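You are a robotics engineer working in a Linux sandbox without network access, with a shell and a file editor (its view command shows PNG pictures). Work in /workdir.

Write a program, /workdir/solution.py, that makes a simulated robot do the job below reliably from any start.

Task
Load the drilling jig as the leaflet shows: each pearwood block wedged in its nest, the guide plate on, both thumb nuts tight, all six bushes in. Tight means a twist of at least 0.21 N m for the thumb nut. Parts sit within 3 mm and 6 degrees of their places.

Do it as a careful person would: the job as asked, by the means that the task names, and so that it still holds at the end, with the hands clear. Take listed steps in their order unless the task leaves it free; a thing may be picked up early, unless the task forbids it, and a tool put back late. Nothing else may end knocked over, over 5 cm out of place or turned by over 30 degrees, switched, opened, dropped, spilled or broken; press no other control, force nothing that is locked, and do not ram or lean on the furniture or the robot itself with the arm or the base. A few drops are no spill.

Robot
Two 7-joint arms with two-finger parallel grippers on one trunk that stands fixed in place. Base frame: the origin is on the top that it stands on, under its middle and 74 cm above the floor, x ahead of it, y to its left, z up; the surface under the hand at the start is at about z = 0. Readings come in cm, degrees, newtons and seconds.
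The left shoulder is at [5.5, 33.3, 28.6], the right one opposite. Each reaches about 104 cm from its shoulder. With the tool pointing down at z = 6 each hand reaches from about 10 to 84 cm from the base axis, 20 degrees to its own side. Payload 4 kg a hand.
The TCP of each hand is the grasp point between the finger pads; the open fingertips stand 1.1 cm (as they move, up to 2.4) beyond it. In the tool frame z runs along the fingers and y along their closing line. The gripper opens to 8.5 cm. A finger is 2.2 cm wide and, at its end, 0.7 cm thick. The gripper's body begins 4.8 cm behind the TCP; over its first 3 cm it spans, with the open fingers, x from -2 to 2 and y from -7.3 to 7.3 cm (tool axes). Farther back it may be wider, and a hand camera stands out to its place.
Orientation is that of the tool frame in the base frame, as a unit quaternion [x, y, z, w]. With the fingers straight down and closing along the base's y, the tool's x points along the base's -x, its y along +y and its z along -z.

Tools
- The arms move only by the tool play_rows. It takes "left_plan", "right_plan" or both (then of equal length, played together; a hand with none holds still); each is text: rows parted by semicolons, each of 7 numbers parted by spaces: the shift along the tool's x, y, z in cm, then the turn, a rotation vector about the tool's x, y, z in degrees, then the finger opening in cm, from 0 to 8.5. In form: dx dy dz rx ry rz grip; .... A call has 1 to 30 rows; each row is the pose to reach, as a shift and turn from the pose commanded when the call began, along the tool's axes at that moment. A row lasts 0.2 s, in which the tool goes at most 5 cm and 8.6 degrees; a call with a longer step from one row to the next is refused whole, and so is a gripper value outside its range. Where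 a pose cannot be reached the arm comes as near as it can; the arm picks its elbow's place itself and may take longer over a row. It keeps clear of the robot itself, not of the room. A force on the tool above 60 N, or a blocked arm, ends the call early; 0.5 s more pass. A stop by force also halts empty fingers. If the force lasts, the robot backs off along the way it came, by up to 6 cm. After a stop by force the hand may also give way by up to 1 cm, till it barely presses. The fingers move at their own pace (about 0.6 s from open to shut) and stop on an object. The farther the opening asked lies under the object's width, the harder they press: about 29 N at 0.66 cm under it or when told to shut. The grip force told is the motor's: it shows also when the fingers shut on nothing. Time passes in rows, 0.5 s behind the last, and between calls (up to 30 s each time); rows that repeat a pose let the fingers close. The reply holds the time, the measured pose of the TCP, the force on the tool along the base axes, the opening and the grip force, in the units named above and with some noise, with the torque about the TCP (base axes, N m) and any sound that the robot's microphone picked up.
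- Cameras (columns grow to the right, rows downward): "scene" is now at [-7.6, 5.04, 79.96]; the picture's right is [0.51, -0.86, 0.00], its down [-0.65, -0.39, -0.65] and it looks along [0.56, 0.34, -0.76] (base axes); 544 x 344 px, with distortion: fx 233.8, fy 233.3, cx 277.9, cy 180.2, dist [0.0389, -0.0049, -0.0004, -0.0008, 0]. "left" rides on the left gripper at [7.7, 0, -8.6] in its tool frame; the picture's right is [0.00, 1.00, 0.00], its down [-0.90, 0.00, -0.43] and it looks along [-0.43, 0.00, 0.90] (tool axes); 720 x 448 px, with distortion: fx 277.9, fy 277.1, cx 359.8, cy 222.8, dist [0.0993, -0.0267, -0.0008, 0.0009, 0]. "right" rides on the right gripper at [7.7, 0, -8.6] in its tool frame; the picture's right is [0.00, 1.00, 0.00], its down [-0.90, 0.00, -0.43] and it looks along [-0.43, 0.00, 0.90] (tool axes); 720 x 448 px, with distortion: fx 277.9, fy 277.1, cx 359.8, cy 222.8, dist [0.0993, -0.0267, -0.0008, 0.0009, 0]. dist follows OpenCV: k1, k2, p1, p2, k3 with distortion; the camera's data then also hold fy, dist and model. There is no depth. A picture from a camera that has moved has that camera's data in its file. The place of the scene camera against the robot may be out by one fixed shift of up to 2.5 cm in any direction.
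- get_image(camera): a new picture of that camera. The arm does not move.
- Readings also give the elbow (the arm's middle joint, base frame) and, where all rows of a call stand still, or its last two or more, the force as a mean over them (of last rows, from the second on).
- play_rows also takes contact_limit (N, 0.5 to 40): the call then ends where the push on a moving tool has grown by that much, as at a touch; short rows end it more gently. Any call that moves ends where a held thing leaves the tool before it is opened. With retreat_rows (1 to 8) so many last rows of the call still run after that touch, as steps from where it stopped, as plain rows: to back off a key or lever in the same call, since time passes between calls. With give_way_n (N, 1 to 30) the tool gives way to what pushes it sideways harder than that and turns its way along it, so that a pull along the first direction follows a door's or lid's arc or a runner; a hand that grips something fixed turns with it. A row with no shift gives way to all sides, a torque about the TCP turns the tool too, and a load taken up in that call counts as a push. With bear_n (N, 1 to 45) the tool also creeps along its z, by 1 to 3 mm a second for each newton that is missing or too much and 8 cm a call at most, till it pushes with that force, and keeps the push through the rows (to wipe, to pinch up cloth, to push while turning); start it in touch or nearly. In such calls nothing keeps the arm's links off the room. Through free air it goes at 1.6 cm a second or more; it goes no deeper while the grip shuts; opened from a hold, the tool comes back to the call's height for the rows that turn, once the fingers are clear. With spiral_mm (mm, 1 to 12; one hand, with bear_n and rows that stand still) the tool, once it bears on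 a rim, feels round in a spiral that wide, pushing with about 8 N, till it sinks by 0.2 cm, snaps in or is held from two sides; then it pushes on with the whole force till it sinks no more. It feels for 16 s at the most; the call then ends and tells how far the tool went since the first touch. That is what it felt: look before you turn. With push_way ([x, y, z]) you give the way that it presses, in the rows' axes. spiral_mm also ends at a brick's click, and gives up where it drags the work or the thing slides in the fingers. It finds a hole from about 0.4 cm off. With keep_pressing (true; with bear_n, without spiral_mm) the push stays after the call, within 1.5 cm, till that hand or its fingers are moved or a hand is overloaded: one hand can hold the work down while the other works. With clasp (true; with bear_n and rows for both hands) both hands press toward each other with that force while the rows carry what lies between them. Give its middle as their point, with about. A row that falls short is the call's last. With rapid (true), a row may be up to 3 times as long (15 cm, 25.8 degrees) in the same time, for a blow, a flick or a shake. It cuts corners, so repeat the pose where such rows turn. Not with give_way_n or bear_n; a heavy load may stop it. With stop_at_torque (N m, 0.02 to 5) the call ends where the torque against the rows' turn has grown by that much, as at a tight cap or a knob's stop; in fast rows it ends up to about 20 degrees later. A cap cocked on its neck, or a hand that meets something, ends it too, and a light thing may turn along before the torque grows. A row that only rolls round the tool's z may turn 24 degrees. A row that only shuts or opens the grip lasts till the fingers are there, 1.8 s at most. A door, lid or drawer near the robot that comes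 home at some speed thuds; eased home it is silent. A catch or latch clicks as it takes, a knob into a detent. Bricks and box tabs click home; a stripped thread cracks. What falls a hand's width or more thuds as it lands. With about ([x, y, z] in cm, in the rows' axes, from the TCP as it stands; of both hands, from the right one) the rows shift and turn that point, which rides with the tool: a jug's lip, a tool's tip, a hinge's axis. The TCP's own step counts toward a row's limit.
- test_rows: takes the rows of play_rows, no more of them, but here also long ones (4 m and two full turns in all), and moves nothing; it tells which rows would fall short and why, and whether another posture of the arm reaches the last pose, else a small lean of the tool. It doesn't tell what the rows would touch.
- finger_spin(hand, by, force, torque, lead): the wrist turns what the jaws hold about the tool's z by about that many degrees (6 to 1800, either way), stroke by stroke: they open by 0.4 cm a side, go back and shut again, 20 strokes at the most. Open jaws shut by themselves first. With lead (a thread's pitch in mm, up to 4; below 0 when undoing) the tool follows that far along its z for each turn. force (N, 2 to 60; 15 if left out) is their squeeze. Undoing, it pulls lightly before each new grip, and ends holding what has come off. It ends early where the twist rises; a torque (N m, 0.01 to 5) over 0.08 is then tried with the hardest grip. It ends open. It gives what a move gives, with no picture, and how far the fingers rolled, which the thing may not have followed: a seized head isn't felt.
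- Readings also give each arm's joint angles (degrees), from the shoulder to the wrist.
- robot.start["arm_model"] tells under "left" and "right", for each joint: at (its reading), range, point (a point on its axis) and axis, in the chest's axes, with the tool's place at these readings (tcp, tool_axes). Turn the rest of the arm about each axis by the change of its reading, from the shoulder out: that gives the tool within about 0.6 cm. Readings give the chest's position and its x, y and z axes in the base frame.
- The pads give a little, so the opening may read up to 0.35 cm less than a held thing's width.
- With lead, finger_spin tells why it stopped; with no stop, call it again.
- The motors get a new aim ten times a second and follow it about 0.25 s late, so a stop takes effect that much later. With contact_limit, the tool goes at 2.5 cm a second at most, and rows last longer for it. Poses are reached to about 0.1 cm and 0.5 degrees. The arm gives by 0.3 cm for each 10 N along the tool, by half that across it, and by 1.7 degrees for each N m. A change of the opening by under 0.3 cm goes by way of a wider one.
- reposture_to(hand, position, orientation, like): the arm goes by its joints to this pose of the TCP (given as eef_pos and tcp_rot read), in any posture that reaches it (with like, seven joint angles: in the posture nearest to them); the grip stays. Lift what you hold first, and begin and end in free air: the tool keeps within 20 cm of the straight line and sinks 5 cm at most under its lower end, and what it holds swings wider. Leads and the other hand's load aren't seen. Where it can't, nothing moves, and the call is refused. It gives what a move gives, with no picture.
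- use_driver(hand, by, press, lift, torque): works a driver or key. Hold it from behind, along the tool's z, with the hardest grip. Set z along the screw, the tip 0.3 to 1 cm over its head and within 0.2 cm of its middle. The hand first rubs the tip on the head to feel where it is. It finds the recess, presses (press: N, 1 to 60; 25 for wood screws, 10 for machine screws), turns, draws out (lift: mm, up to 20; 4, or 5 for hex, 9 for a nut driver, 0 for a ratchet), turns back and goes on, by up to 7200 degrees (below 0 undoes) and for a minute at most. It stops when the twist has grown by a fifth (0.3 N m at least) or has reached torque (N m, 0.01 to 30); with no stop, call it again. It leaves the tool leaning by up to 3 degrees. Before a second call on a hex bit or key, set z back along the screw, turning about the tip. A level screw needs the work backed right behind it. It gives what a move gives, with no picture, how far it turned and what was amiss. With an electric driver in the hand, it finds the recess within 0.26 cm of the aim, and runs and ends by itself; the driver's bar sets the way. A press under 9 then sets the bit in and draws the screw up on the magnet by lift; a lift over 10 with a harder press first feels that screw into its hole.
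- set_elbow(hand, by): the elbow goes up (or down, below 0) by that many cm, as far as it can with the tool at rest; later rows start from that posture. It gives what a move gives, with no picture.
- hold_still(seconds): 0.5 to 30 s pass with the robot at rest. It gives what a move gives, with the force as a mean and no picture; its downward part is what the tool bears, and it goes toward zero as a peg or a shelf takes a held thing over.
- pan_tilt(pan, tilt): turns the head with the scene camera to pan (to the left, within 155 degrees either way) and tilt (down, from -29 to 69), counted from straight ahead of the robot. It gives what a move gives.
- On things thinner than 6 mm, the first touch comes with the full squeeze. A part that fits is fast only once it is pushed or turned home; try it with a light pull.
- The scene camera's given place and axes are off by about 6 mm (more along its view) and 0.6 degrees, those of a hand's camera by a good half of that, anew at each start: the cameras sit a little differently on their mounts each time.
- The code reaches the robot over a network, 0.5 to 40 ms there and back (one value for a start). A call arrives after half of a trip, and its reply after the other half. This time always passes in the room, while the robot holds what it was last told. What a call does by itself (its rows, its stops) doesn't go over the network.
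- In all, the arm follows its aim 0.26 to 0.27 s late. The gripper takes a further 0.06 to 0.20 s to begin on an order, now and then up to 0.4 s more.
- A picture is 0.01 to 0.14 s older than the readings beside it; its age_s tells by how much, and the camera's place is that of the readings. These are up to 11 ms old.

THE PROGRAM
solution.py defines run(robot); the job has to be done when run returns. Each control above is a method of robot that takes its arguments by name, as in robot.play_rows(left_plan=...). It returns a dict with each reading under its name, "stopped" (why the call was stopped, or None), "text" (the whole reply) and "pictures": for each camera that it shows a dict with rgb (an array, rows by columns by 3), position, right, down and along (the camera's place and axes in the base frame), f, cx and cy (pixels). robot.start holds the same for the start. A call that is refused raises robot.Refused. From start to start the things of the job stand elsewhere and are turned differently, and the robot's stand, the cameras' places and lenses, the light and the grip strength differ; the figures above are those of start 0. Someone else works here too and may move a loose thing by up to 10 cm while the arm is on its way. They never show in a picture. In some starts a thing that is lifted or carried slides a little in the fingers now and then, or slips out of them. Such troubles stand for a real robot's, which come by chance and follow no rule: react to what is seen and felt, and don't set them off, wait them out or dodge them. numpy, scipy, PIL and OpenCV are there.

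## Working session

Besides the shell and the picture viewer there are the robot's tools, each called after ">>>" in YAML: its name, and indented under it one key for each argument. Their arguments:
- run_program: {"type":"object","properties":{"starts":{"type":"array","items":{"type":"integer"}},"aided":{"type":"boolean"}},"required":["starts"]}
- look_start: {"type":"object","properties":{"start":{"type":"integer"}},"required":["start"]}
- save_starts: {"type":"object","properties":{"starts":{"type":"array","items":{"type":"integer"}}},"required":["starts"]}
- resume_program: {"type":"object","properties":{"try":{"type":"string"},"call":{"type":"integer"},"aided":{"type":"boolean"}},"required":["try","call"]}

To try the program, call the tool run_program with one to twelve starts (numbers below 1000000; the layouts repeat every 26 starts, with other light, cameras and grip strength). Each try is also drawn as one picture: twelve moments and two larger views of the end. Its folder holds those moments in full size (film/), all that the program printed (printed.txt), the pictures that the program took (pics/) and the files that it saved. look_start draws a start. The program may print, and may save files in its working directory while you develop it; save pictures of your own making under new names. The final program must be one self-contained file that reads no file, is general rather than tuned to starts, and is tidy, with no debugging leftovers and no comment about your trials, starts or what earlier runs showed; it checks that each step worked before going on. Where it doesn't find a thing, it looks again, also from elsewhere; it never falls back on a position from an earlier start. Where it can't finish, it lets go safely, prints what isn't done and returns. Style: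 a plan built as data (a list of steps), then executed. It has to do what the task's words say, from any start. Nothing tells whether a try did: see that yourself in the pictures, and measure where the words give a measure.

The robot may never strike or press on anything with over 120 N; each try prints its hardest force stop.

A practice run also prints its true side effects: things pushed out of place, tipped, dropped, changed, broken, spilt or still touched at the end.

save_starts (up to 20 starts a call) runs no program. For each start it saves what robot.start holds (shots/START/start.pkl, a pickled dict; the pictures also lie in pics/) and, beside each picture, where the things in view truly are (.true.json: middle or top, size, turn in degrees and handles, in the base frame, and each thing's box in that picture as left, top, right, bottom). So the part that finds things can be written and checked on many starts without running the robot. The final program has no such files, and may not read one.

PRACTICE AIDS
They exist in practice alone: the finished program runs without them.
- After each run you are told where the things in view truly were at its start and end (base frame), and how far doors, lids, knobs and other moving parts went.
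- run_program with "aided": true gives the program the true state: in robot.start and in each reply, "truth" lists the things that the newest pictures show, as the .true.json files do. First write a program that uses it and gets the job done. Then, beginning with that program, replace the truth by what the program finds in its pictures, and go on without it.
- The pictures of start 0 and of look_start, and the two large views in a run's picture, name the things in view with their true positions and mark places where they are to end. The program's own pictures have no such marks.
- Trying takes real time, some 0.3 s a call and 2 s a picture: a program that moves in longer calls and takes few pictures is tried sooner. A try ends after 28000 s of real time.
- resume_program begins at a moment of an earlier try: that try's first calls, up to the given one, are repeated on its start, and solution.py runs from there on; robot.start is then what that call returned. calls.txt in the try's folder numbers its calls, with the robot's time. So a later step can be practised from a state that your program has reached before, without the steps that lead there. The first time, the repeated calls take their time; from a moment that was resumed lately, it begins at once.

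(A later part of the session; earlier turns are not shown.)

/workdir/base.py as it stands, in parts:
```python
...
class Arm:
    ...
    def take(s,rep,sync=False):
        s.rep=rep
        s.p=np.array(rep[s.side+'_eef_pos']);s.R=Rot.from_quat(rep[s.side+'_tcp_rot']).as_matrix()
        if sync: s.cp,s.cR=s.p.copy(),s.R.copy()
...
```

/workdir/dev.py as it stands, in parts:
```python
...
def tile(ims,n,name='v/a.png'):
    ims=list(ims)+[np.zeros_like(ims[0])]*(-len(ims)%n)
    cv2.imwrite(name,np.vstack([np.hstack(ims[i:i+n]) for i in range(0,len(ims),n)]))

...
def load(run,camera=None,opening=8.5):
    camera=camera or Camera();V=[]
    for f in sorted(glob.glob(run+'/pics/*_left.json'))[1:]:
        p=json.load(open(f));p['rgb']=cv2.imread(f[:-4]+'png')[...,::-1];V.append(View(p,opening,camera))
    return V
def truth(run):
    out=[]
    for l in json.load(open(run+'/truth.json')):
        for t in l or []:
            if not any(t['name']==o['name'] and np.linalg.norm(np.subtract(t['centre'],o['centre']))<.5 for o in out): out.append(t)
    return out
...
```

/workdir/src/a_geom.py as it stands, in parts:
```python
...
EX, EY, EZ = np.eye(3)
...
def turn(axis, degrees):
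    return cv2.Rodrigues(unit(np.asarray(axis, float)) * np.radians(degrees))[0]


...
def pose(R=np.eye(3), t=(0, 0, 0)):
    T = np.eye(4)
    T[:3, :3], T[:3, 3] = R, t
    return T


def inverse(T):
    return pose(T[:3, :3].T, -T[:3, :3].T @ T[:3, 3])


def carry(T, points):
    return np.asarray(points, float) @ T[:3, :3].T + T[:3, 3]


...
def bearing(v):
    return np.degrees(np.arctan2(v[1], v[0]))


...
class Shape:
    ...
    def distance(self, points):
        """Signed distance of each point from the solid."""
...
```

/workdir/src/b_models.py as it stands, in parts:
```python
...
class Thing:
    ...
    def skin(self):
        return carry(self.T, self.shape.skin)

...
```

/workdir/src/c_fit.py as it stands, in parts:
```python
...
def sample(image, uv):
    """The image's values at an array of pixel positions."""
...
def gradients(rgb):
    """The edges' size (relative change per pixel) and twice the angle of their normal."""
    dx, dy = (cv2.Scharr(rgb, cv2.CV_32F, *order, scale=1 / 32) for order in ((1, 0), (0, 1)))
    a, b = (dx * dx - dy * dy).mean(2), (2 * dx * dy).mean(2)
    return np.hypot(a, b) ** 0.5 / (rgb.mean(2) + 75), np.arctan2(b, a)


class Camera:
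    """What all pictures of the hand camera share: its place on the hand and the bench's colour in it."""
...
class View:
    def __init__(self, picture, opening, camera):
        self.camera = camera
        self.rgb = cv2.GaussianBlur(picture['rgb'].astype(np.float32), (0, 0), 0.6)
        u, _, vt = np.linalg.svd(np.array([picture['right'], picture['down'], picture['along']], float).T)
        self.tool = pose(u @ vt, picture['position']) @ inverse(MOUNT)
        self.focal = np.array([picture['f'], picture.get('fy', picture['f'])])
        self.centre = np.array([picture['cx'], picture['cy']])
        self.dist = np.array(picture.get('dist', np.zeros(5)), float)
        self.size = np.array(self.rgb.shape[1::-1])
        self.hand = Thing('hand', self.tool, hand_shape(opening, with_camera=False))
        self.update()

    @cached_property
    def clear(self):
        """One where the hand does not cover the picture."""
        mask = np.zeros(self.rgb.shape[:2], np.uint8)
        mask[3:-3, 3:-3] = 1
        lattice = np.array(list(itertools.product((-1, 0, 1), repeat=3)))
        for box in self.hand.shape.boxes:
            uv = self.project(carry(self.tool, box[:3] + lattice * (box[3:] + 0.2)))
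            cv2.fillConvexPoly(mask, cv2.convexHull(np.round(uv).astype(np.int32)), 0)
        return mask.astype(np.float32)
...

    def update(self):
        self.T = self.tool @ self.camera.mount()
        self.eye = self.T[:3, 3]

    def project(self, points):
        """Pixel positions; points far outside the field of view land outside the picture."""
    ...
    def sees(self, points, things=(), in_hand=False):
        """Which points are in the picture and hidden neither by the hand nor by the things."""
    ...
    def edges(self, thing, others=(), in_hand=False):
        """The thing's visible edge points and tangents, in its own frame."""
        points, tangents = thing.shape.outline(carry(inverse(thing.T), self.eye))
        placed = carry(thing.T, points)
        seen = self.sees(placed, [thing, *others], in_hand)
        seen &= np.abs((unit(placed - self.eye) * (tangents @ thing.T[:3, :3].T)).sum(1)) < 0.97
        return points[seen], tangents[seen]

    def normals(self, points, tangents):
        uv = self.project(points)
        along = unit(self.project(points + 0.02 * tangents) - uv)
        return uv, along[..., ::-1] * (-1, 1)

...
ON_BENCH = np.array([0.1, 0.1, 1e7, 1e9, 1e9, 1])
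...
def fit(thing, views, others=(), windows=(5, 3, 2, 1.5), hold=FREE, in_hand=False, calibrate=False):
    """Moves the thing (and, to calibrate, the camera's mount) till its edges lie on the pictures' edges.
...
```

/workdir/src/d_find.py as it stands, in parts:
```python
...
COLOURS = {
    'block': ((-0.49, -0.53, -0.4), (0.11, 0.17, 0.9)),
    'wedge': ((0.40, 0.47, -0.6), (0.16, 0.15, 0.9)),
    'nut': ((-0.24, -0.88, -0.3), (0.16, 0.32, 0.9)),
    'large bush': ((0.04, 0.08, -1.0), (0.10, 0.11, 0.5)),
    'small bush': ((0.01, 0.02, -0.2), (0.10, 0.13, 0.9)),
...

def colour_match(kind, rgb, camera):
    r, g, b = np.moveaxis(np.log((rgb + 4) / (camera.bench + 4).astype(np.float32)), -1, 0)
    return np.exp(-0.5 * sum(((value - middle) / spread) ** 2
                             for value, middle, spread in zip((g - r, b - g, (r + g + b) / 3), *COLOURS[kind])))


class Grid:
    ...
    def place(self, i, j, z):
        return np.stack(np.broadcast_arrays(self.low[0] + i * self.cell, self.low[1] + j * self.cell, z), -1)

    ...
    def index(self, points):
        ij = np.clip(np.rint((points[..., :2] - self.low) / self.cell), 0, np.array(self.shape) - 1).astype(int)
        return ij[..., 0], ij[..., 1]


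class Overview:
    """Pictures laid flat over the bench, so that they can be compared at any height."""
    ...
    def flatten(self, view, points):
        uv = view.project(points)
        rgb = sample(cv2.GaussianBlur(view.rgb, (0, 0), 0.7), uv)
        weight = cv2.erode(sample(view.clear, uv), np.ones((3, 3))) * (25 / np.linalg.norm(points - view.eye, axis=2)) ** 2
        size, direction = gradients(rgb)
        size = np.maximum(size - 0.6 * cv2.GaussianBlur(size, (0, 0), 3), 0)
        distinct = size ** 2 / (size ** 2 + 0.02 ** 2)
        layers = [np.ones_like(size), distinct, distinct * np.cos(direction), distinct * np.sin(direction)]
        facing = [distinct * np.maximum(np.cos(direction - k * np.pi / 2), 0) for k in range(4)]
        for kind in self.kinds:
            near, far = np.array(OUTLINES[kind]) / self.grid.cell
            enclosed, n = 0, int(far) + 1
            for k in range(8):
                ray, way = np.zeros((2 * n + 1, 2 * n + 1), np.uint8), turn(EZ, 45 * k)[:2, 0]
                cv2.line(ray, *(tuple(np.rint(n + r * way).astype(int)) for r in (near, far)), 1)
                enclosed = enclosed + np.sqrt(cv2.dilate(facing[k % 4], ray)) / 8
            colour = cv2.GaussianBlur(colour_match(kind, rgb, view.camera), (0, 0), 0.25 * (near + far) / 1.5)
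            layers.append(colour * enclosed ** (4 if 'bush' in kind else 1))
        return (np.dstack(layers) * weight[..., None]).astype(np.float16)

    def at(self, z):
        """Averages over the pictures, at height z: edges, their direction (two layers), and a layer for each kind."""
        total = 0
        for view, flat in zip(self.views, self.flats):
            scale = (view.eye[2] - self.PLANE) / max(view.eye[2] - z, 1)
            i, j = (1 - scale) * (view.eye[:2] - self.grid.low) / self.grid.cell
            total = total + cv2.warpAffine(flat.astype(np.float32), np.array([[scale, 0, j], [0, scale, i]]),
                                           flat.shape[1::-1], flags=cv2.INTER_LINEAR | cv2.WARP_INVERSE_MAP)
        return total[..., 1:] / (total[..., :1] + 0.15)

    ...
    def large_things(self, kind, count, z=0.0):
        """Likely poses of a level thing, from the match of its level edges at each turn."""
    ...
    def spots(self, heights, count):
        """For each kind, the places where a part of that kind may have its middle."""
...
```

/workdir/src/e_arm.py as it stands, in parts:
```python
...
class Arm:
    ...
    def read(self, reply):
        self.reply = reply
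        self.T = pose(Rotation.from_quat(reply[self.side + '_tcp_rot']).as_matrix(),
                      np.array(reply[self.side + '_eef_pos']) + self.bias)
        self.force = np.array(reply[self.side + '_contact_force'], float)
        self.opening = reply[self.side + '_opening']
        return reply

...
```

View /workdir/v/a.png

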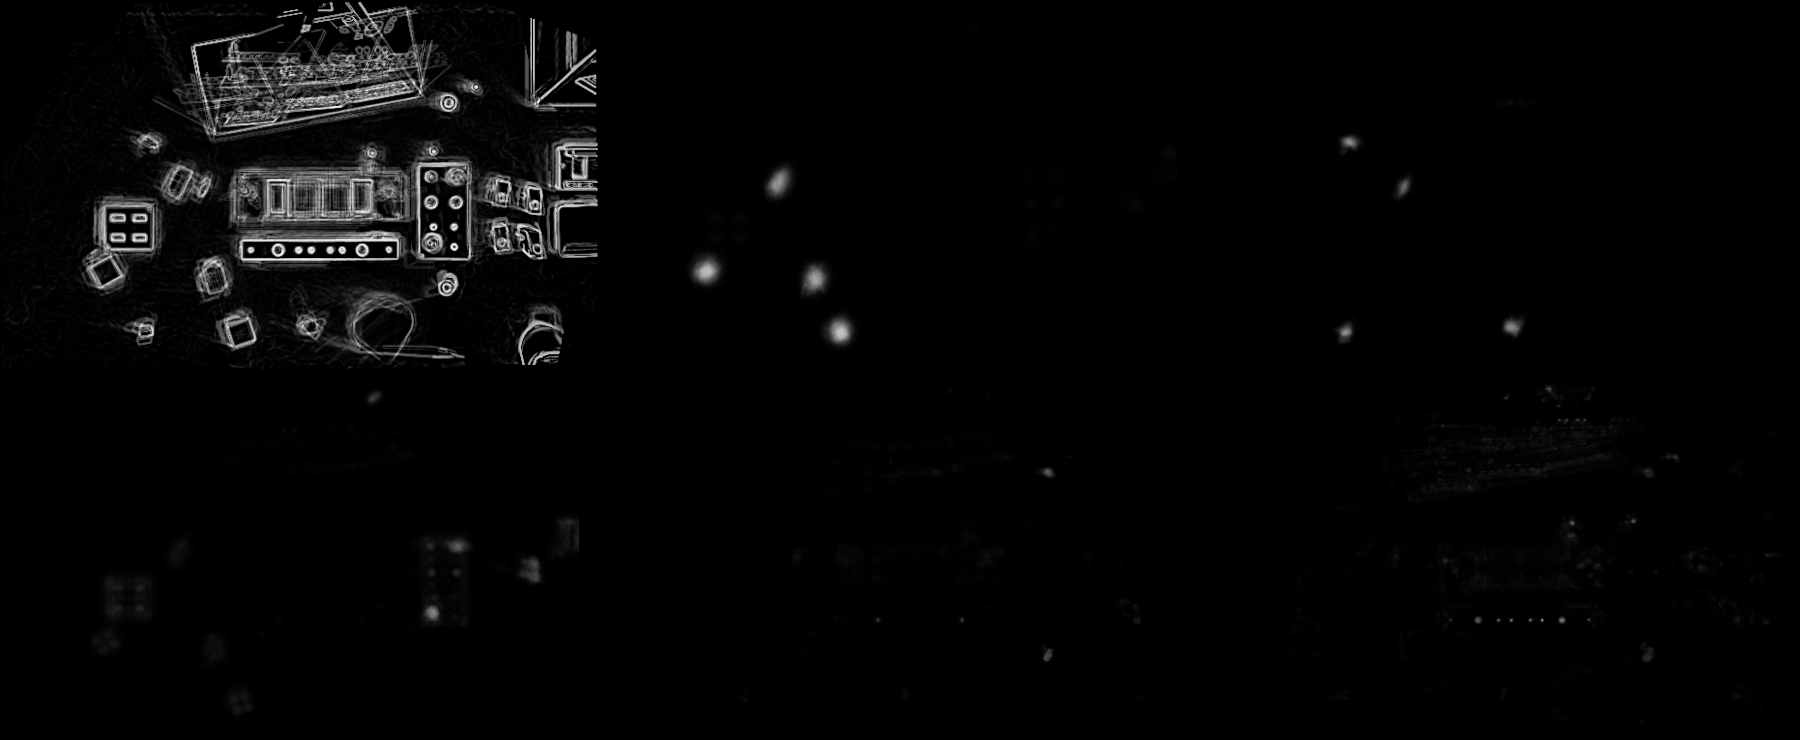

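```bash
cd /workdir; python3 - <<'E'
p='src/c_fit.py';s=open(p).read()
a=s.index('    @cached_property\n    def strength');b=s.index('    def update(self):')
s=s[:a]+'''    def strength(self, shrink):
        """How near each pixel of the shrunk picture is to an edge, for eight directions of the edge's normal."""
        if shrink not in self.strengths:
            size, direction = gradients(cv2.resize(self.rgb, tuple(self.size // shrink), interpolation=cv2.INTER_AREA))
            size = size * (size > 0.75 * cv2.dilate(size, np.ones((2, 2))))
            distinct, maps = size ** 2 / (size ** 2 + 0.02 ** 2), []
            for k in range(8):
                match = (distinct * np.maximum(np.cos(direction - k * np.pi / 4), 0) ** 2).astype(np.float32)
                maps.append(cv2.GaussianBlur(0.5 * match + 0.5 * cv2.dilate(match, np.ones((3, 3))), (0, 0), 0.6))
            self.strengths[shrink] = (255 * np.array(maps)).astype(np.uint8)
        return self.strengths[shrink]

'''+s[b:]
s=s.replace('''with_camera=False))
        self.update()
''','''with_camera=False))
        self.strengths = {}
        self.update()
''')
open(p,'w').write(s)

p='src/d_find.py';s=open(p).read()
s=s.replace("cv2.dilate(facing[k % 4], ray))","cv2.dilate(facing[k % 4], ray, borderValue=0))")
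s=s.replace('''def colour_match(kind, rgb, camera):
    r, g, b = np.moveaxis(np.log((rgb + 4) / (camera.bench + 4).astype(np.float32)), -1, 0)
    return np.exp(-0.5 * sum(((value - middle) / spread) ** 2
                             for value, middle, spread in zip((g - r, b - g, (r + g + b) / 3), *COLOURS[kind])))
''','''def tints(rgb, camera):
    r, g, b = np.moveaxis(np.log((rgb + 4) / (camera.bench + 4).astype(np.float32)), -1, 0)
    return g - r, b - g, (r + g + b) / 3


def colour_match(kind, tint):
    return np.exp(-0.5 * sum(((value - middle) / spread) ** 2 for value, middle, spread in zip(tint, *COLOURS[kind])))
''')
s=s.replace('''        layers = [np.ones_like(size), distinct, distinct * np.cos(direction), distinct * np.sin(direction)]
''','''        tint = tints(rgb, view.camera)
        solid = (cv2.morphologyEx((distinct > 0.4).astype(np.uint8), cv2.MORPH_CLOSE, np.ones((4, 4))) > 0)
        solid |= (np.hypot(*tint[:2]) > 0.2) | (tint[2] < -1.2)
        _, patch = cv2.connectedComponents((~solid).astype(np.uint8), connectivity=4)
        solid |= np.bincount(patch.ravel())[patch] * self.grid.cell ** 2 < 20
        layers = [np.ones_like(size), solid, distinct * np.cos(direction), distinct * np.sin(direction)]
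''').replace("colour_match(kind, rgb, view.camera)","colour_match(kind, tint)")
s=s.replace("edges, their direction (two layers)","not bench, edge direction (two layers)")
s=s.replace("(total[..., :1] + 0.15)","(total[..., :1] + 0.03)")
s+='''def attitudes(kind, resting):
    """The ways a part may be turned: those in which it rests on a level top, or else those in which it leans."""
    if kind == 'block':
        tilts = [(EX, 0, 90), (EX, 90, 180)] if resting else [(EX, 22, 360), (EX, 45, 360), (EX, 68, 360)]
    elif kind == 'wedge':
        tilts = ([(EY, 0, 180), (EY, 90, 360), (EX, 90, 360), (EY, 180, 180)] if resting else
                 [(axis, tilt, 360) for axis in (EX, EY) for tilt in (25, 60, 120, 155)])
    else:
        tilts = ([(EX, 0, 1), (EX, 90, 360), (EX, 180, 1)] if resting else
                 [(EX, tilt, 360) for tilt in (20, 42, 66, 114, 138, 160)])
    step = (15 if resting else 20) if kind in ('block', 'wedge') else 30
    return [turn(EZ, yaw) @ turn(axis, tilt) for axis, tilt, period in tilts for yaw in range(0, period, step)]


def best_views(at, views, others, count=4):
    """The nearest pictures that show a place."""
    probes = at + np.array([(0.8, 0, 0.4), (-0.8, 0, 0.4), (0, 0.8, 0.4), (0, -0.8, 0.4)])
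    shares = [view.sees(probes, others).mean() for view in views]
    order = np.argsort([np.linalg.norm(view.eye - at) / (share + 0.01) for view, share in zip(views, shares)])
    return [views[k] for k in order[:count] if shares[k] > 0.3]


def match(kind, at, turns, views, others, reach=1.0):
    """Tries each turn of a part at all places near `at`; returns the parts so placed, best first."""
    steps = np.arange(-reach, reach + 0.01, 0.2)
    places = at + np.stack(np.meshgrid(steps, steps, np.arange(-1, 1.01, 0.25)), -1).reshape(-1, 3)
    tables = []
    for view in views:
        shrink = 2 if np.linalg.norm(view.eye - at) < 17 else 1
        strength = view.strength(shrink)
        moves = np.rint((view.project(places) - view.project(at)) / shrink).astype(np.int32)
        moves, which = np.unique(moves[:, 1] * strength.shape[2] + moves[:, 0], return_inverse=True)
        tables.append((view, shrink, strength, moves, which))
    parts = []
    for R in turns:
        part, total, count = Thing(kind, pose(R, at)), np.zeros(len(places)), 20
        for view, shrink, strength, moves, which in tables:
            points, tangents = view.edges(part, others)
            uv, normal = view.normals(carry(part.T, points[::2]), tangents[::2] @ R.T)
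            u, v = np.rint((uv.T + 0.5) / shrink - 0.5).astype(np.int32)
            k = np.rint(np.arctan2(normal[:, 1], normal[:, 0]) * 8 / np.pi).astype(np.int32) % 8
            cells = (k * strength.shape[1] + v) * strength.shape[2] + u
            total += strength.take(moves[:, None] + cells, mode='clip').sum(1)[which] / 255
            count += len(cells)
        total *= places[:, 2] + (part.shape.skin @ R[2]).min() > -0.3
        part.T, part.score = pose(R, places[total.argmax()]), total.max() / count
        parts.append(part)
    return sorted(parts, key=lambda part: -part.score)


def colour_share(part, views, others):
    """How well the pictures show the part's colour where it is thought to be."""
    points = carry(part.T, 0.75 * part.shape.skin[::7])
    values = [colour_match(part.kind, tints(sample(view.rgb, view.project(points[view.sees(points, others)])), view.camera))
              for view in views]
    return np.concatenate(values).sum() / (1 + sum(map(len, values)))


'''
open(p,'w').write(s)
E
cat > t5.py <<'E'
from dev import *
K={'pearwood block':'block','locking wedge':'wedge','small drill bush':'small bush','large drill bush':'large bush','thumb nut':'nut'}
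ims=[]
for s in sys.argv[1:]:
    r=f'runs/010_start{s}';cam=Camera();V=load(r,cam);T=truth(r);t0=time.time()
    cam.bench=np.median(np.vstack([v.rgb[20:240:8,20:700:8].reshape(-1,3) for v in V]),0)
    O=Overview(V,(-2,-10),(72,110),[]);J=O.large_things('jig',1)[0];fit(J,V,windows=(8,6,4,3,2,1.5,1.5),hold=ON_BENCH,calibrate=True)
    O=Overview(V,(-2,-10),(72,110),COLOURS);F=[J]
    for k,n,z in (('plate',2,1.7),('nut board',3,0),('leaflet',4,0)):
        L=O.large_things(k,n,z)
        for t in L: fit(t,V,F,windows=(5,3,2),hold=ON_BENCH)
        F.append(max(L,key=lambda t:t.score))
    print('==',s,['%s %.1f,%.1f %.0f %.2f'%(t.kind,*t.at[:2],bearing(t.T[:3,0]),t.score) for t in F])
    sp=O.spots([1.2,2.0,2.8],60)
    for k,l in sp.items():
        l=[(a,p) for a,p in l if all(t.distance(p[None])[0]>.3 for t in F) and not ((lambda q:q[0]>0 and abs(q[1])<21)(carry(inverse(F[3].T),p)))]
        tt=[np.array(t['centre']) for t in T if K.get(t['name'])==k]
        hit=[any(np.linalg.norm((p-c)[:2])<1.3 for c in tt) for _,p in l]
        print(' ',k,len(tt),[(i,round(float(l[i][0]),2),round(min(np.linalg.norm((l[i][1]-c)[:2]) for c in tt),1).item()) for i in np.nonzero(hit)[0].tolist()],'false',[round(float(l[i][0]),2) for i in range(len(l)) if not hit[i]][:3])
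    h=0;ok=True
    for z in (1,2,3,4): ok=ok&(O.at(z)[...,0]>.8);h=h+ok
    ims.append((h[::-1,::-1]*60).astype('u1'))
tile(ims,3)
E
python3 t5.py 0 1 2 8 11 12 13 15 19 24
```

```text
== 0 ['jig 33.9,56.0 0 0.72', 'plate 22.2,56.0 0 0.77', 'nut board 29.6,31.0 -0 0.80', 'leaflet 50.7,59.5 -1 0.55']
  block 4 [(0, 0.79, 0.4), (1, 0.76, 0.7), (2, 0.64, 0.8), (3, 0.6, 0.2)] false [0.58, 0.55, 0.47]
  wedge 4 [(0, 0.72, 0.5), (1, 0.69, 0.1), (2, 0.6, 0.7), (3, 0.58, 0.2), (4, 0.54, 0.2), (5, 0.49, 1.1), (7, 0.45, 1.1), (8, 0.43, 1.1), (9, 0.42, 1.2), (10, 0.4, 1.1), (13, 0.32, 1.0), (15, 0.29, 1.2), (21, 0.24, 1.2), (25, 0.17, 1.2), (28, 0.15, 1.0), (33, 0.13, 1.3)] false [0.46, 0.36, 0.34]
  nut 2 [(0, 0.59, 0.4), (1, 0.44, 0.4), (7, 0.23, 1.2)] false [0.39, 0.35, 0.32]
  large bush 2 [(0, 0.43, 0.6), (1, 0.36, 0.1), (3, 0.13, 1.3)] false [0.19, 0.12, 0.1]
  small bush 4 [(0, 0.56, 0.1), (1, 0.51, 0.0), (2, 0.45, 0.1), (3, 0.26, 0.2)] false [0.23, 0.21, 0.18]
== 1 ['jig 33.9,46.1 0 0.66', 'plate 22.2,46.1 -0 0.79', 'nut board 29.7,21.1 0 0.72', 'leaflet 52.8,47.5 -0 0.54']
  block 4 [(0, 0.78, 0.3), (1, 0.75, 0.4), (2, 0.62, 0.3), (3, 0.57, 0.8)] false [0.52, 0.5, 0.46]
  wedge 4 [(0, 0.61, 0.2), (1, 0.54, 0.4), (2, 0.53, 0.3), (3, 0.5, 0.5), (4, 0.49, 1.1), (5, 0.43, 0.9), (6, 0.41, 1.1), (8, 0.35, 1.1), (9, 0.25, 1.2), (10, 0.25, 1.0), (13, 0.22, 0.9), (15, 0.19, 1.1), (21, 0.15, 0.9), (40, 0.07, 1.2)] false [0.41, 0.25, 0.22]
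  nut 2 [] false [0.4, 0.35, 0.25]
  large bush 2 [(0, 0.34, 0.3), (1, 0.34, 0.4)] false [0.22, 0.18, 0.14]
  small bush 4 [(0, 0.45, 0.1), (1, 0.42, 0.1), (2, 0.32, 0.7), (3, 0.3, 0.3)] false [0.29, 0.25, 0.23]
== 2 ['jig 33.7,45.9 0 0.58', 'plate 22.0,45.9 -0 0.70', 'nut board 29.4,21.0 -0 0.68', 'leaflet 45.2,52.6 -4 0.40']
  block 4 [(0, 0.81, 0.2), (1, 0.79, 0.2), (2, 0.63, 0.9), (3, 0.61, 0.2)] false [0.57, 0.5, 0.47]
  wedge 4 [(0, 0.56, 0.1), (1, 0.55, 0.3), (2, 0.52, 0.2), (3, 0.45, 0.5), (4, 0.38, 0.8), (5, 0.34, 1.1), (6, 0.32, 1.2), (7, 0.3, 1.1), (8, 0.29, 0.9), (9, 0.28, 1.2), (10, 0.27, 1.2), (11, 0.27, 1.0), (13, 0.27, 1.3), (25, 0.14, 1.2), (37, 0.08, 0.9)] false [0.27, 0.24, 0.22]
  nut 2 [] false [0.39, 0.35, 0.3]
  large bush 2 [(0, 0.27, 0.3), (1, 0.26, 0.1)] false [0.11, 0.1, 0.1]
  small bush 4 [(0, 0.53, 0.2), (1, 0.38, 0.3), (2, 0.36, 0.1), (3, 0.34, 0.8), (23, 0.12, 0.6)] false [0.25, 0.2, 0.2]
== 8 ['jig 33.7,46.1 0 0.71', 'plate 22.0,46.0 -0 0.77', 'nut board 29.4,21.1 0 0.77', 'leaflet 51.6,51.4 -2 0.54']
  block 4 [(0, 0.82, 0.1), (1, 0.73, 0.2), (2, 0.67, 0.2), (3, 0.64, 0.3)] false [0.47, 0.46, 0.46]
  wedge 4 [(0, 0.65, 0.2), (1, 0.55, 0.3), (2, 0.54, 0.5), (3, 0.48, 0.5), (4, 0.41, 0.7), (5, 0.41, 1.1), (6, 0.41, 0.7), (7, 0.36, 1.3), (8, 0.32, 1.0), (11, 0.27, 1.0), (13, 0.26, 1.2), (20, 0.16, 1.3), (22, 0.15, 1.1), (26, 0.13, 1.0), (48, 0.06, 1.2)] false [0.29, 0.28, 0.27]
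  nut 1 [] false [0.52, 0.43, 0.35]
  large bush 2 [(0, 0.39, 0.4), (1, 0.37, 0.1)] false [0.1, 0.09, 0.08]
  small bush 4 [(0, 0.59, 0.3), (1, 0.54, 0.2), (2, 0.52, 0.0), (3, 0.27, 0.8)] false [0.25, 0.22, 0.21]
== 11 ['jig 33.8,55.8 -0 0.69', 'plate 22.1,55.8 -0 0.73', 'nut board 29.5,30.8 -0 0.75', 'leaflet 50.8,49.0 1 0.54']
  block 4 [(0, 0.79, 0.1), (1, 0.78, 0.9), (2, 0.69, 0.2), (3, 0.67, 0.3), (4, 0.62, 1.2)] false [0.53, 0.5, 0.4]
  wedge 4 [(0, 0.67, 0.4), (1, 0.65, 0.4), (2, 0.63, 0.4), (3, 0.62, 0.5), (4, 0.52, 1.0), (5, 0.48, 0.8), (6, 0.45, 0.8), (9, 0.36, 0.9), (10, 0.36, 1.3), (11, 0.36, 0.9), (13, 0.27, 1.1), (14, 0.26, 1.0), (16, 0.24, 1.1), (17, 0.24, 1.1), (25, 0.17, 1.3)] false [0.43, 0.42, 0.3]
  nut 2 [(0, 0.61, 0.2)] false [0.44, 0.39, 0.38]
  large bush 2 [(0, 0.29, 0.7), (1, 0.21, 1.2), (2, 0.18, 0.3)] false [0.13, 0.12, 0.12]
  small bush 4 [(0, 0.55, 0.2), (1, 0.54, 0.2), (2, 0.5, 0.3), (3, 0.35, 0.3), (5, 0.23, 1.2), (14, 0.13, 1.2)] false [0.25, 0.21, 0.2]
== 12 ['jig 33.7,46.0 -0 0.67', 'plate 22.1,46.0 -0 0.78', 'nut board 29.4,21.1 0 0.74', 'leaflet 51.2,47.3 3 0.50']
  block 4 [(0, 0.78, 0.4), (1, 0.77, 0.0), (2, 0.62, 0.3), (3, 0.61, 0.1)] false [0.51, 0.45, 0.42]
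  wedge 4 [(0, 0.63, 0.2), (1, 0.58, 0.1), (2, 0.51, 0.2), (3, 0.47, 0.2), (4, 0.38, 1.0), (5, 0.36, 1.1), (6, 0.33, 1.3), (7, 0.31, 1.1), (8, 0.29, 1.0), (10, 0.25, 1.2), (13, 0.22, 1.1), (14, 0.22, 1.1), (17, 0.18, 1.2), (28, 0.1, 1.2), (31, 0.09, 1.1), (45, 0.05, 1.3)] false [0.29, 0.24, 0.24]
  nut 2 [(0, 0.57, 0.4), (4, 0.27, 1.2)] false [0.44, 0.36, 0.32]
  large bush 2 [(0, 0.36, 0.3), (1, 0.22, 0.4)] false [0.15, 0.14, 0.14]
  small bush 4 [(0, 0.45, 0.2), (1, 0.4, 0.2), (3, 0.3, 0.1), (5, 0.2, 0.1), (12, 0.17, 1.3)] false [0.35, 0.2, 0.2]
== 13 ['jig 33.7,46.0 -0 0.65', 'plate 22.0,46.0 -0 0.72', 'nut board 29.4,21.0 -0 0.73', 'leaflet 49.9,47.0 5 0.59']
  block 4 [(0, 0.81, 0.3), (1, 0.8, 0.5), (2, 0.66, 0.7), (3, 0.65, 0.7)] false [0.56, 0.5, 0.5]
  wedge 4 [(0, 0.62, 0.1), (1, 0.61, 0.2), (2, 0.58, 0.4), (3, 0.5, 0.2), (4, 0.4, 1.0), (5, 0.38, 0.9), (6, 0.37, 1.1), (7, 0.37, 1.1), (8, 0.3, 1.1), (11, 0.26, 1.3), (12, 0.25, 1.1), (13, 0.24, 1.0), (15, 0.22, 1.1), (31, 0.1, 1.2)] false [0.29, 0.28, 0.22]
  nut 2 [(0, 0.61, 0.1)] false [0.36, 0.33, 0.29]
  large bush 2 [(0, 0.33, 0.5), (3, 0.21, 0.6)] false [0.32, 0.21, 0.12]
  small bush 4 [(0, 0.55, 0.1), (1, 0.46, 0.2), (2, 0.45, 0.3), (5, 0.29, 0.3), (11, 0.18, 1.1)] false [0.41, 0.3, 0.22]
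== 15 ['jig 33.8,51.1 0 0.53', 'plate 22.0,51.1 -0 0.51', 'nut board 29.6,26.1 -0 0.42', 'leaflet 52.6,60.0 1 0.54']
  block 4 [(0, 0.77, 0.6), (1, 0.7, 0.3), (2, 0.63, 0.6), (3, 0.62, 0.5)] false [0.52, 0.44, 0.42]
  wedge 4 [(0, 0.56, 0.4), (1, 0.53, 0.9), (2, 0.49, 0.8), (3, 0.47, 0.4), (4, 0.4, 0.9), (5, 0.4, 0.4), (7, 0.35, 0.8), (8, 0.34, 1.1), (9, 0.31, 0.9), (11, 0.25, 1.0), (12, 0.25, 1.1), (14, 0.22, 1.3), (19, 0.17, 1.1), (22, 0.15, 0.9)] false [0.35, 0.28, 0.22]
  nut 2 [(0, 0.45, 0.2)] false [0.41, 0.35, 0.33]
  large bush 2 [(0, 0.35, 0.1), (1, 0.14, 0.5)] false [0.14, 0.08, 0.08]
  small bush 4 [(1, 0.43, 0.5), (2, 0.4, 0.0), (8, 0.28, 0.1), (9, 0.25, 0.6)] false [0.45, 0.39, 0.37]
== 19 ['jig 33.8,46.0 0 0.69', 'plate 22.1,46.0 -0 0.75', 'nut board 29.5,21.1 0 0.83', 'leaflet 52.0,44.0 -1 0.56']
  block 4 [(0, 0.8, 0.4), (1, 0.74, 0.7), (2, 0.71, 0.4), (3, 0.61, 0.2)] false [0.6, 0.52, 0.47]
  wedge 4 [(0, 0.72, 0.2), (1, 0.63, 0.2), (2, 0.59, 0.3), (3, 0.55, 1.0), (4, 0.55, 0.1), (7, 0.39, 1.0), (8, 0.37, 1.1), (9, 0.37, 1.2), (11, 0.35, 1.0), (14, 0.29, 1.2), (17, 0.25, 1.1), (20, 0.22, 1.2), (23, 0.19, 1.1), (36, 0.11, 1.2)] false [0.49, 0.4, 0.36]
  nut 2 [(0, 0.54, 0.2), (1, 0.41, 0.2)] false [0.35, 0.33, 0.28]
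  large bush 2 [(0, 0.38, 0.0), (1, 0.33, 0.1)] false [0.28, 0.14, 0.11]
  small bush 4 [(0, 0.64, 0.2), (1, 0.51, 0.0), (2, 0.41, 0.1), (3, 0.38, 0.4), (8, 0.19, 1.2)] false [0.23, 0.23, 0.2]
== 24 ['jig 33.8,45.9 0 0.73', 'plate 22.2,45.9 0 0.78', 'nut board 29.6,20.9 0 0.79', 'leaflet 49.0,46.2 10 0.63']
  block 4 [(0, 0.79, 0.1), (1, 0.78, 0.6), (2, 0.69, 0.7), (3, 0.63, 0.1)] false [0.55, 0.49, 0.48]
  wedge 4 [(0, 0.63, 0.1), (1, 0.61, 0.2), (2, 0.58, 0.2), (3, 0.49, 1.0), (4, 0.46, 0.4), (5, 0.39, 1.1), (7, 0.37, 1.1), (8, 0.35, 0.8), (10, 0.33, 1.2), (11, 0.31, 1.1), (14, 0.25, 1.3), (15, 0.24, 1.1), (19, 0.22, 1.2), (24, 0.15, 1.3), (25, 0.14, 1.1), (26, 0.13, 1.2)] false [0.38, 0.33, 0.29]
  nut 2 [] false [0.33, 0.32, 0.27]
  large bush 2 [(0, 0.43, 0.2), (1, 0.41, 0.7), (3, 0.16, 1.2)] false [0.23, 0.16, 0.11]
  small bush 4 [(0, 0.44, 0.5), (1, 0.37, 0.1), (2, 0.34, 0.1), (3, 0.33, 0.3)] false [0.24, 0.21, 0.21]
```

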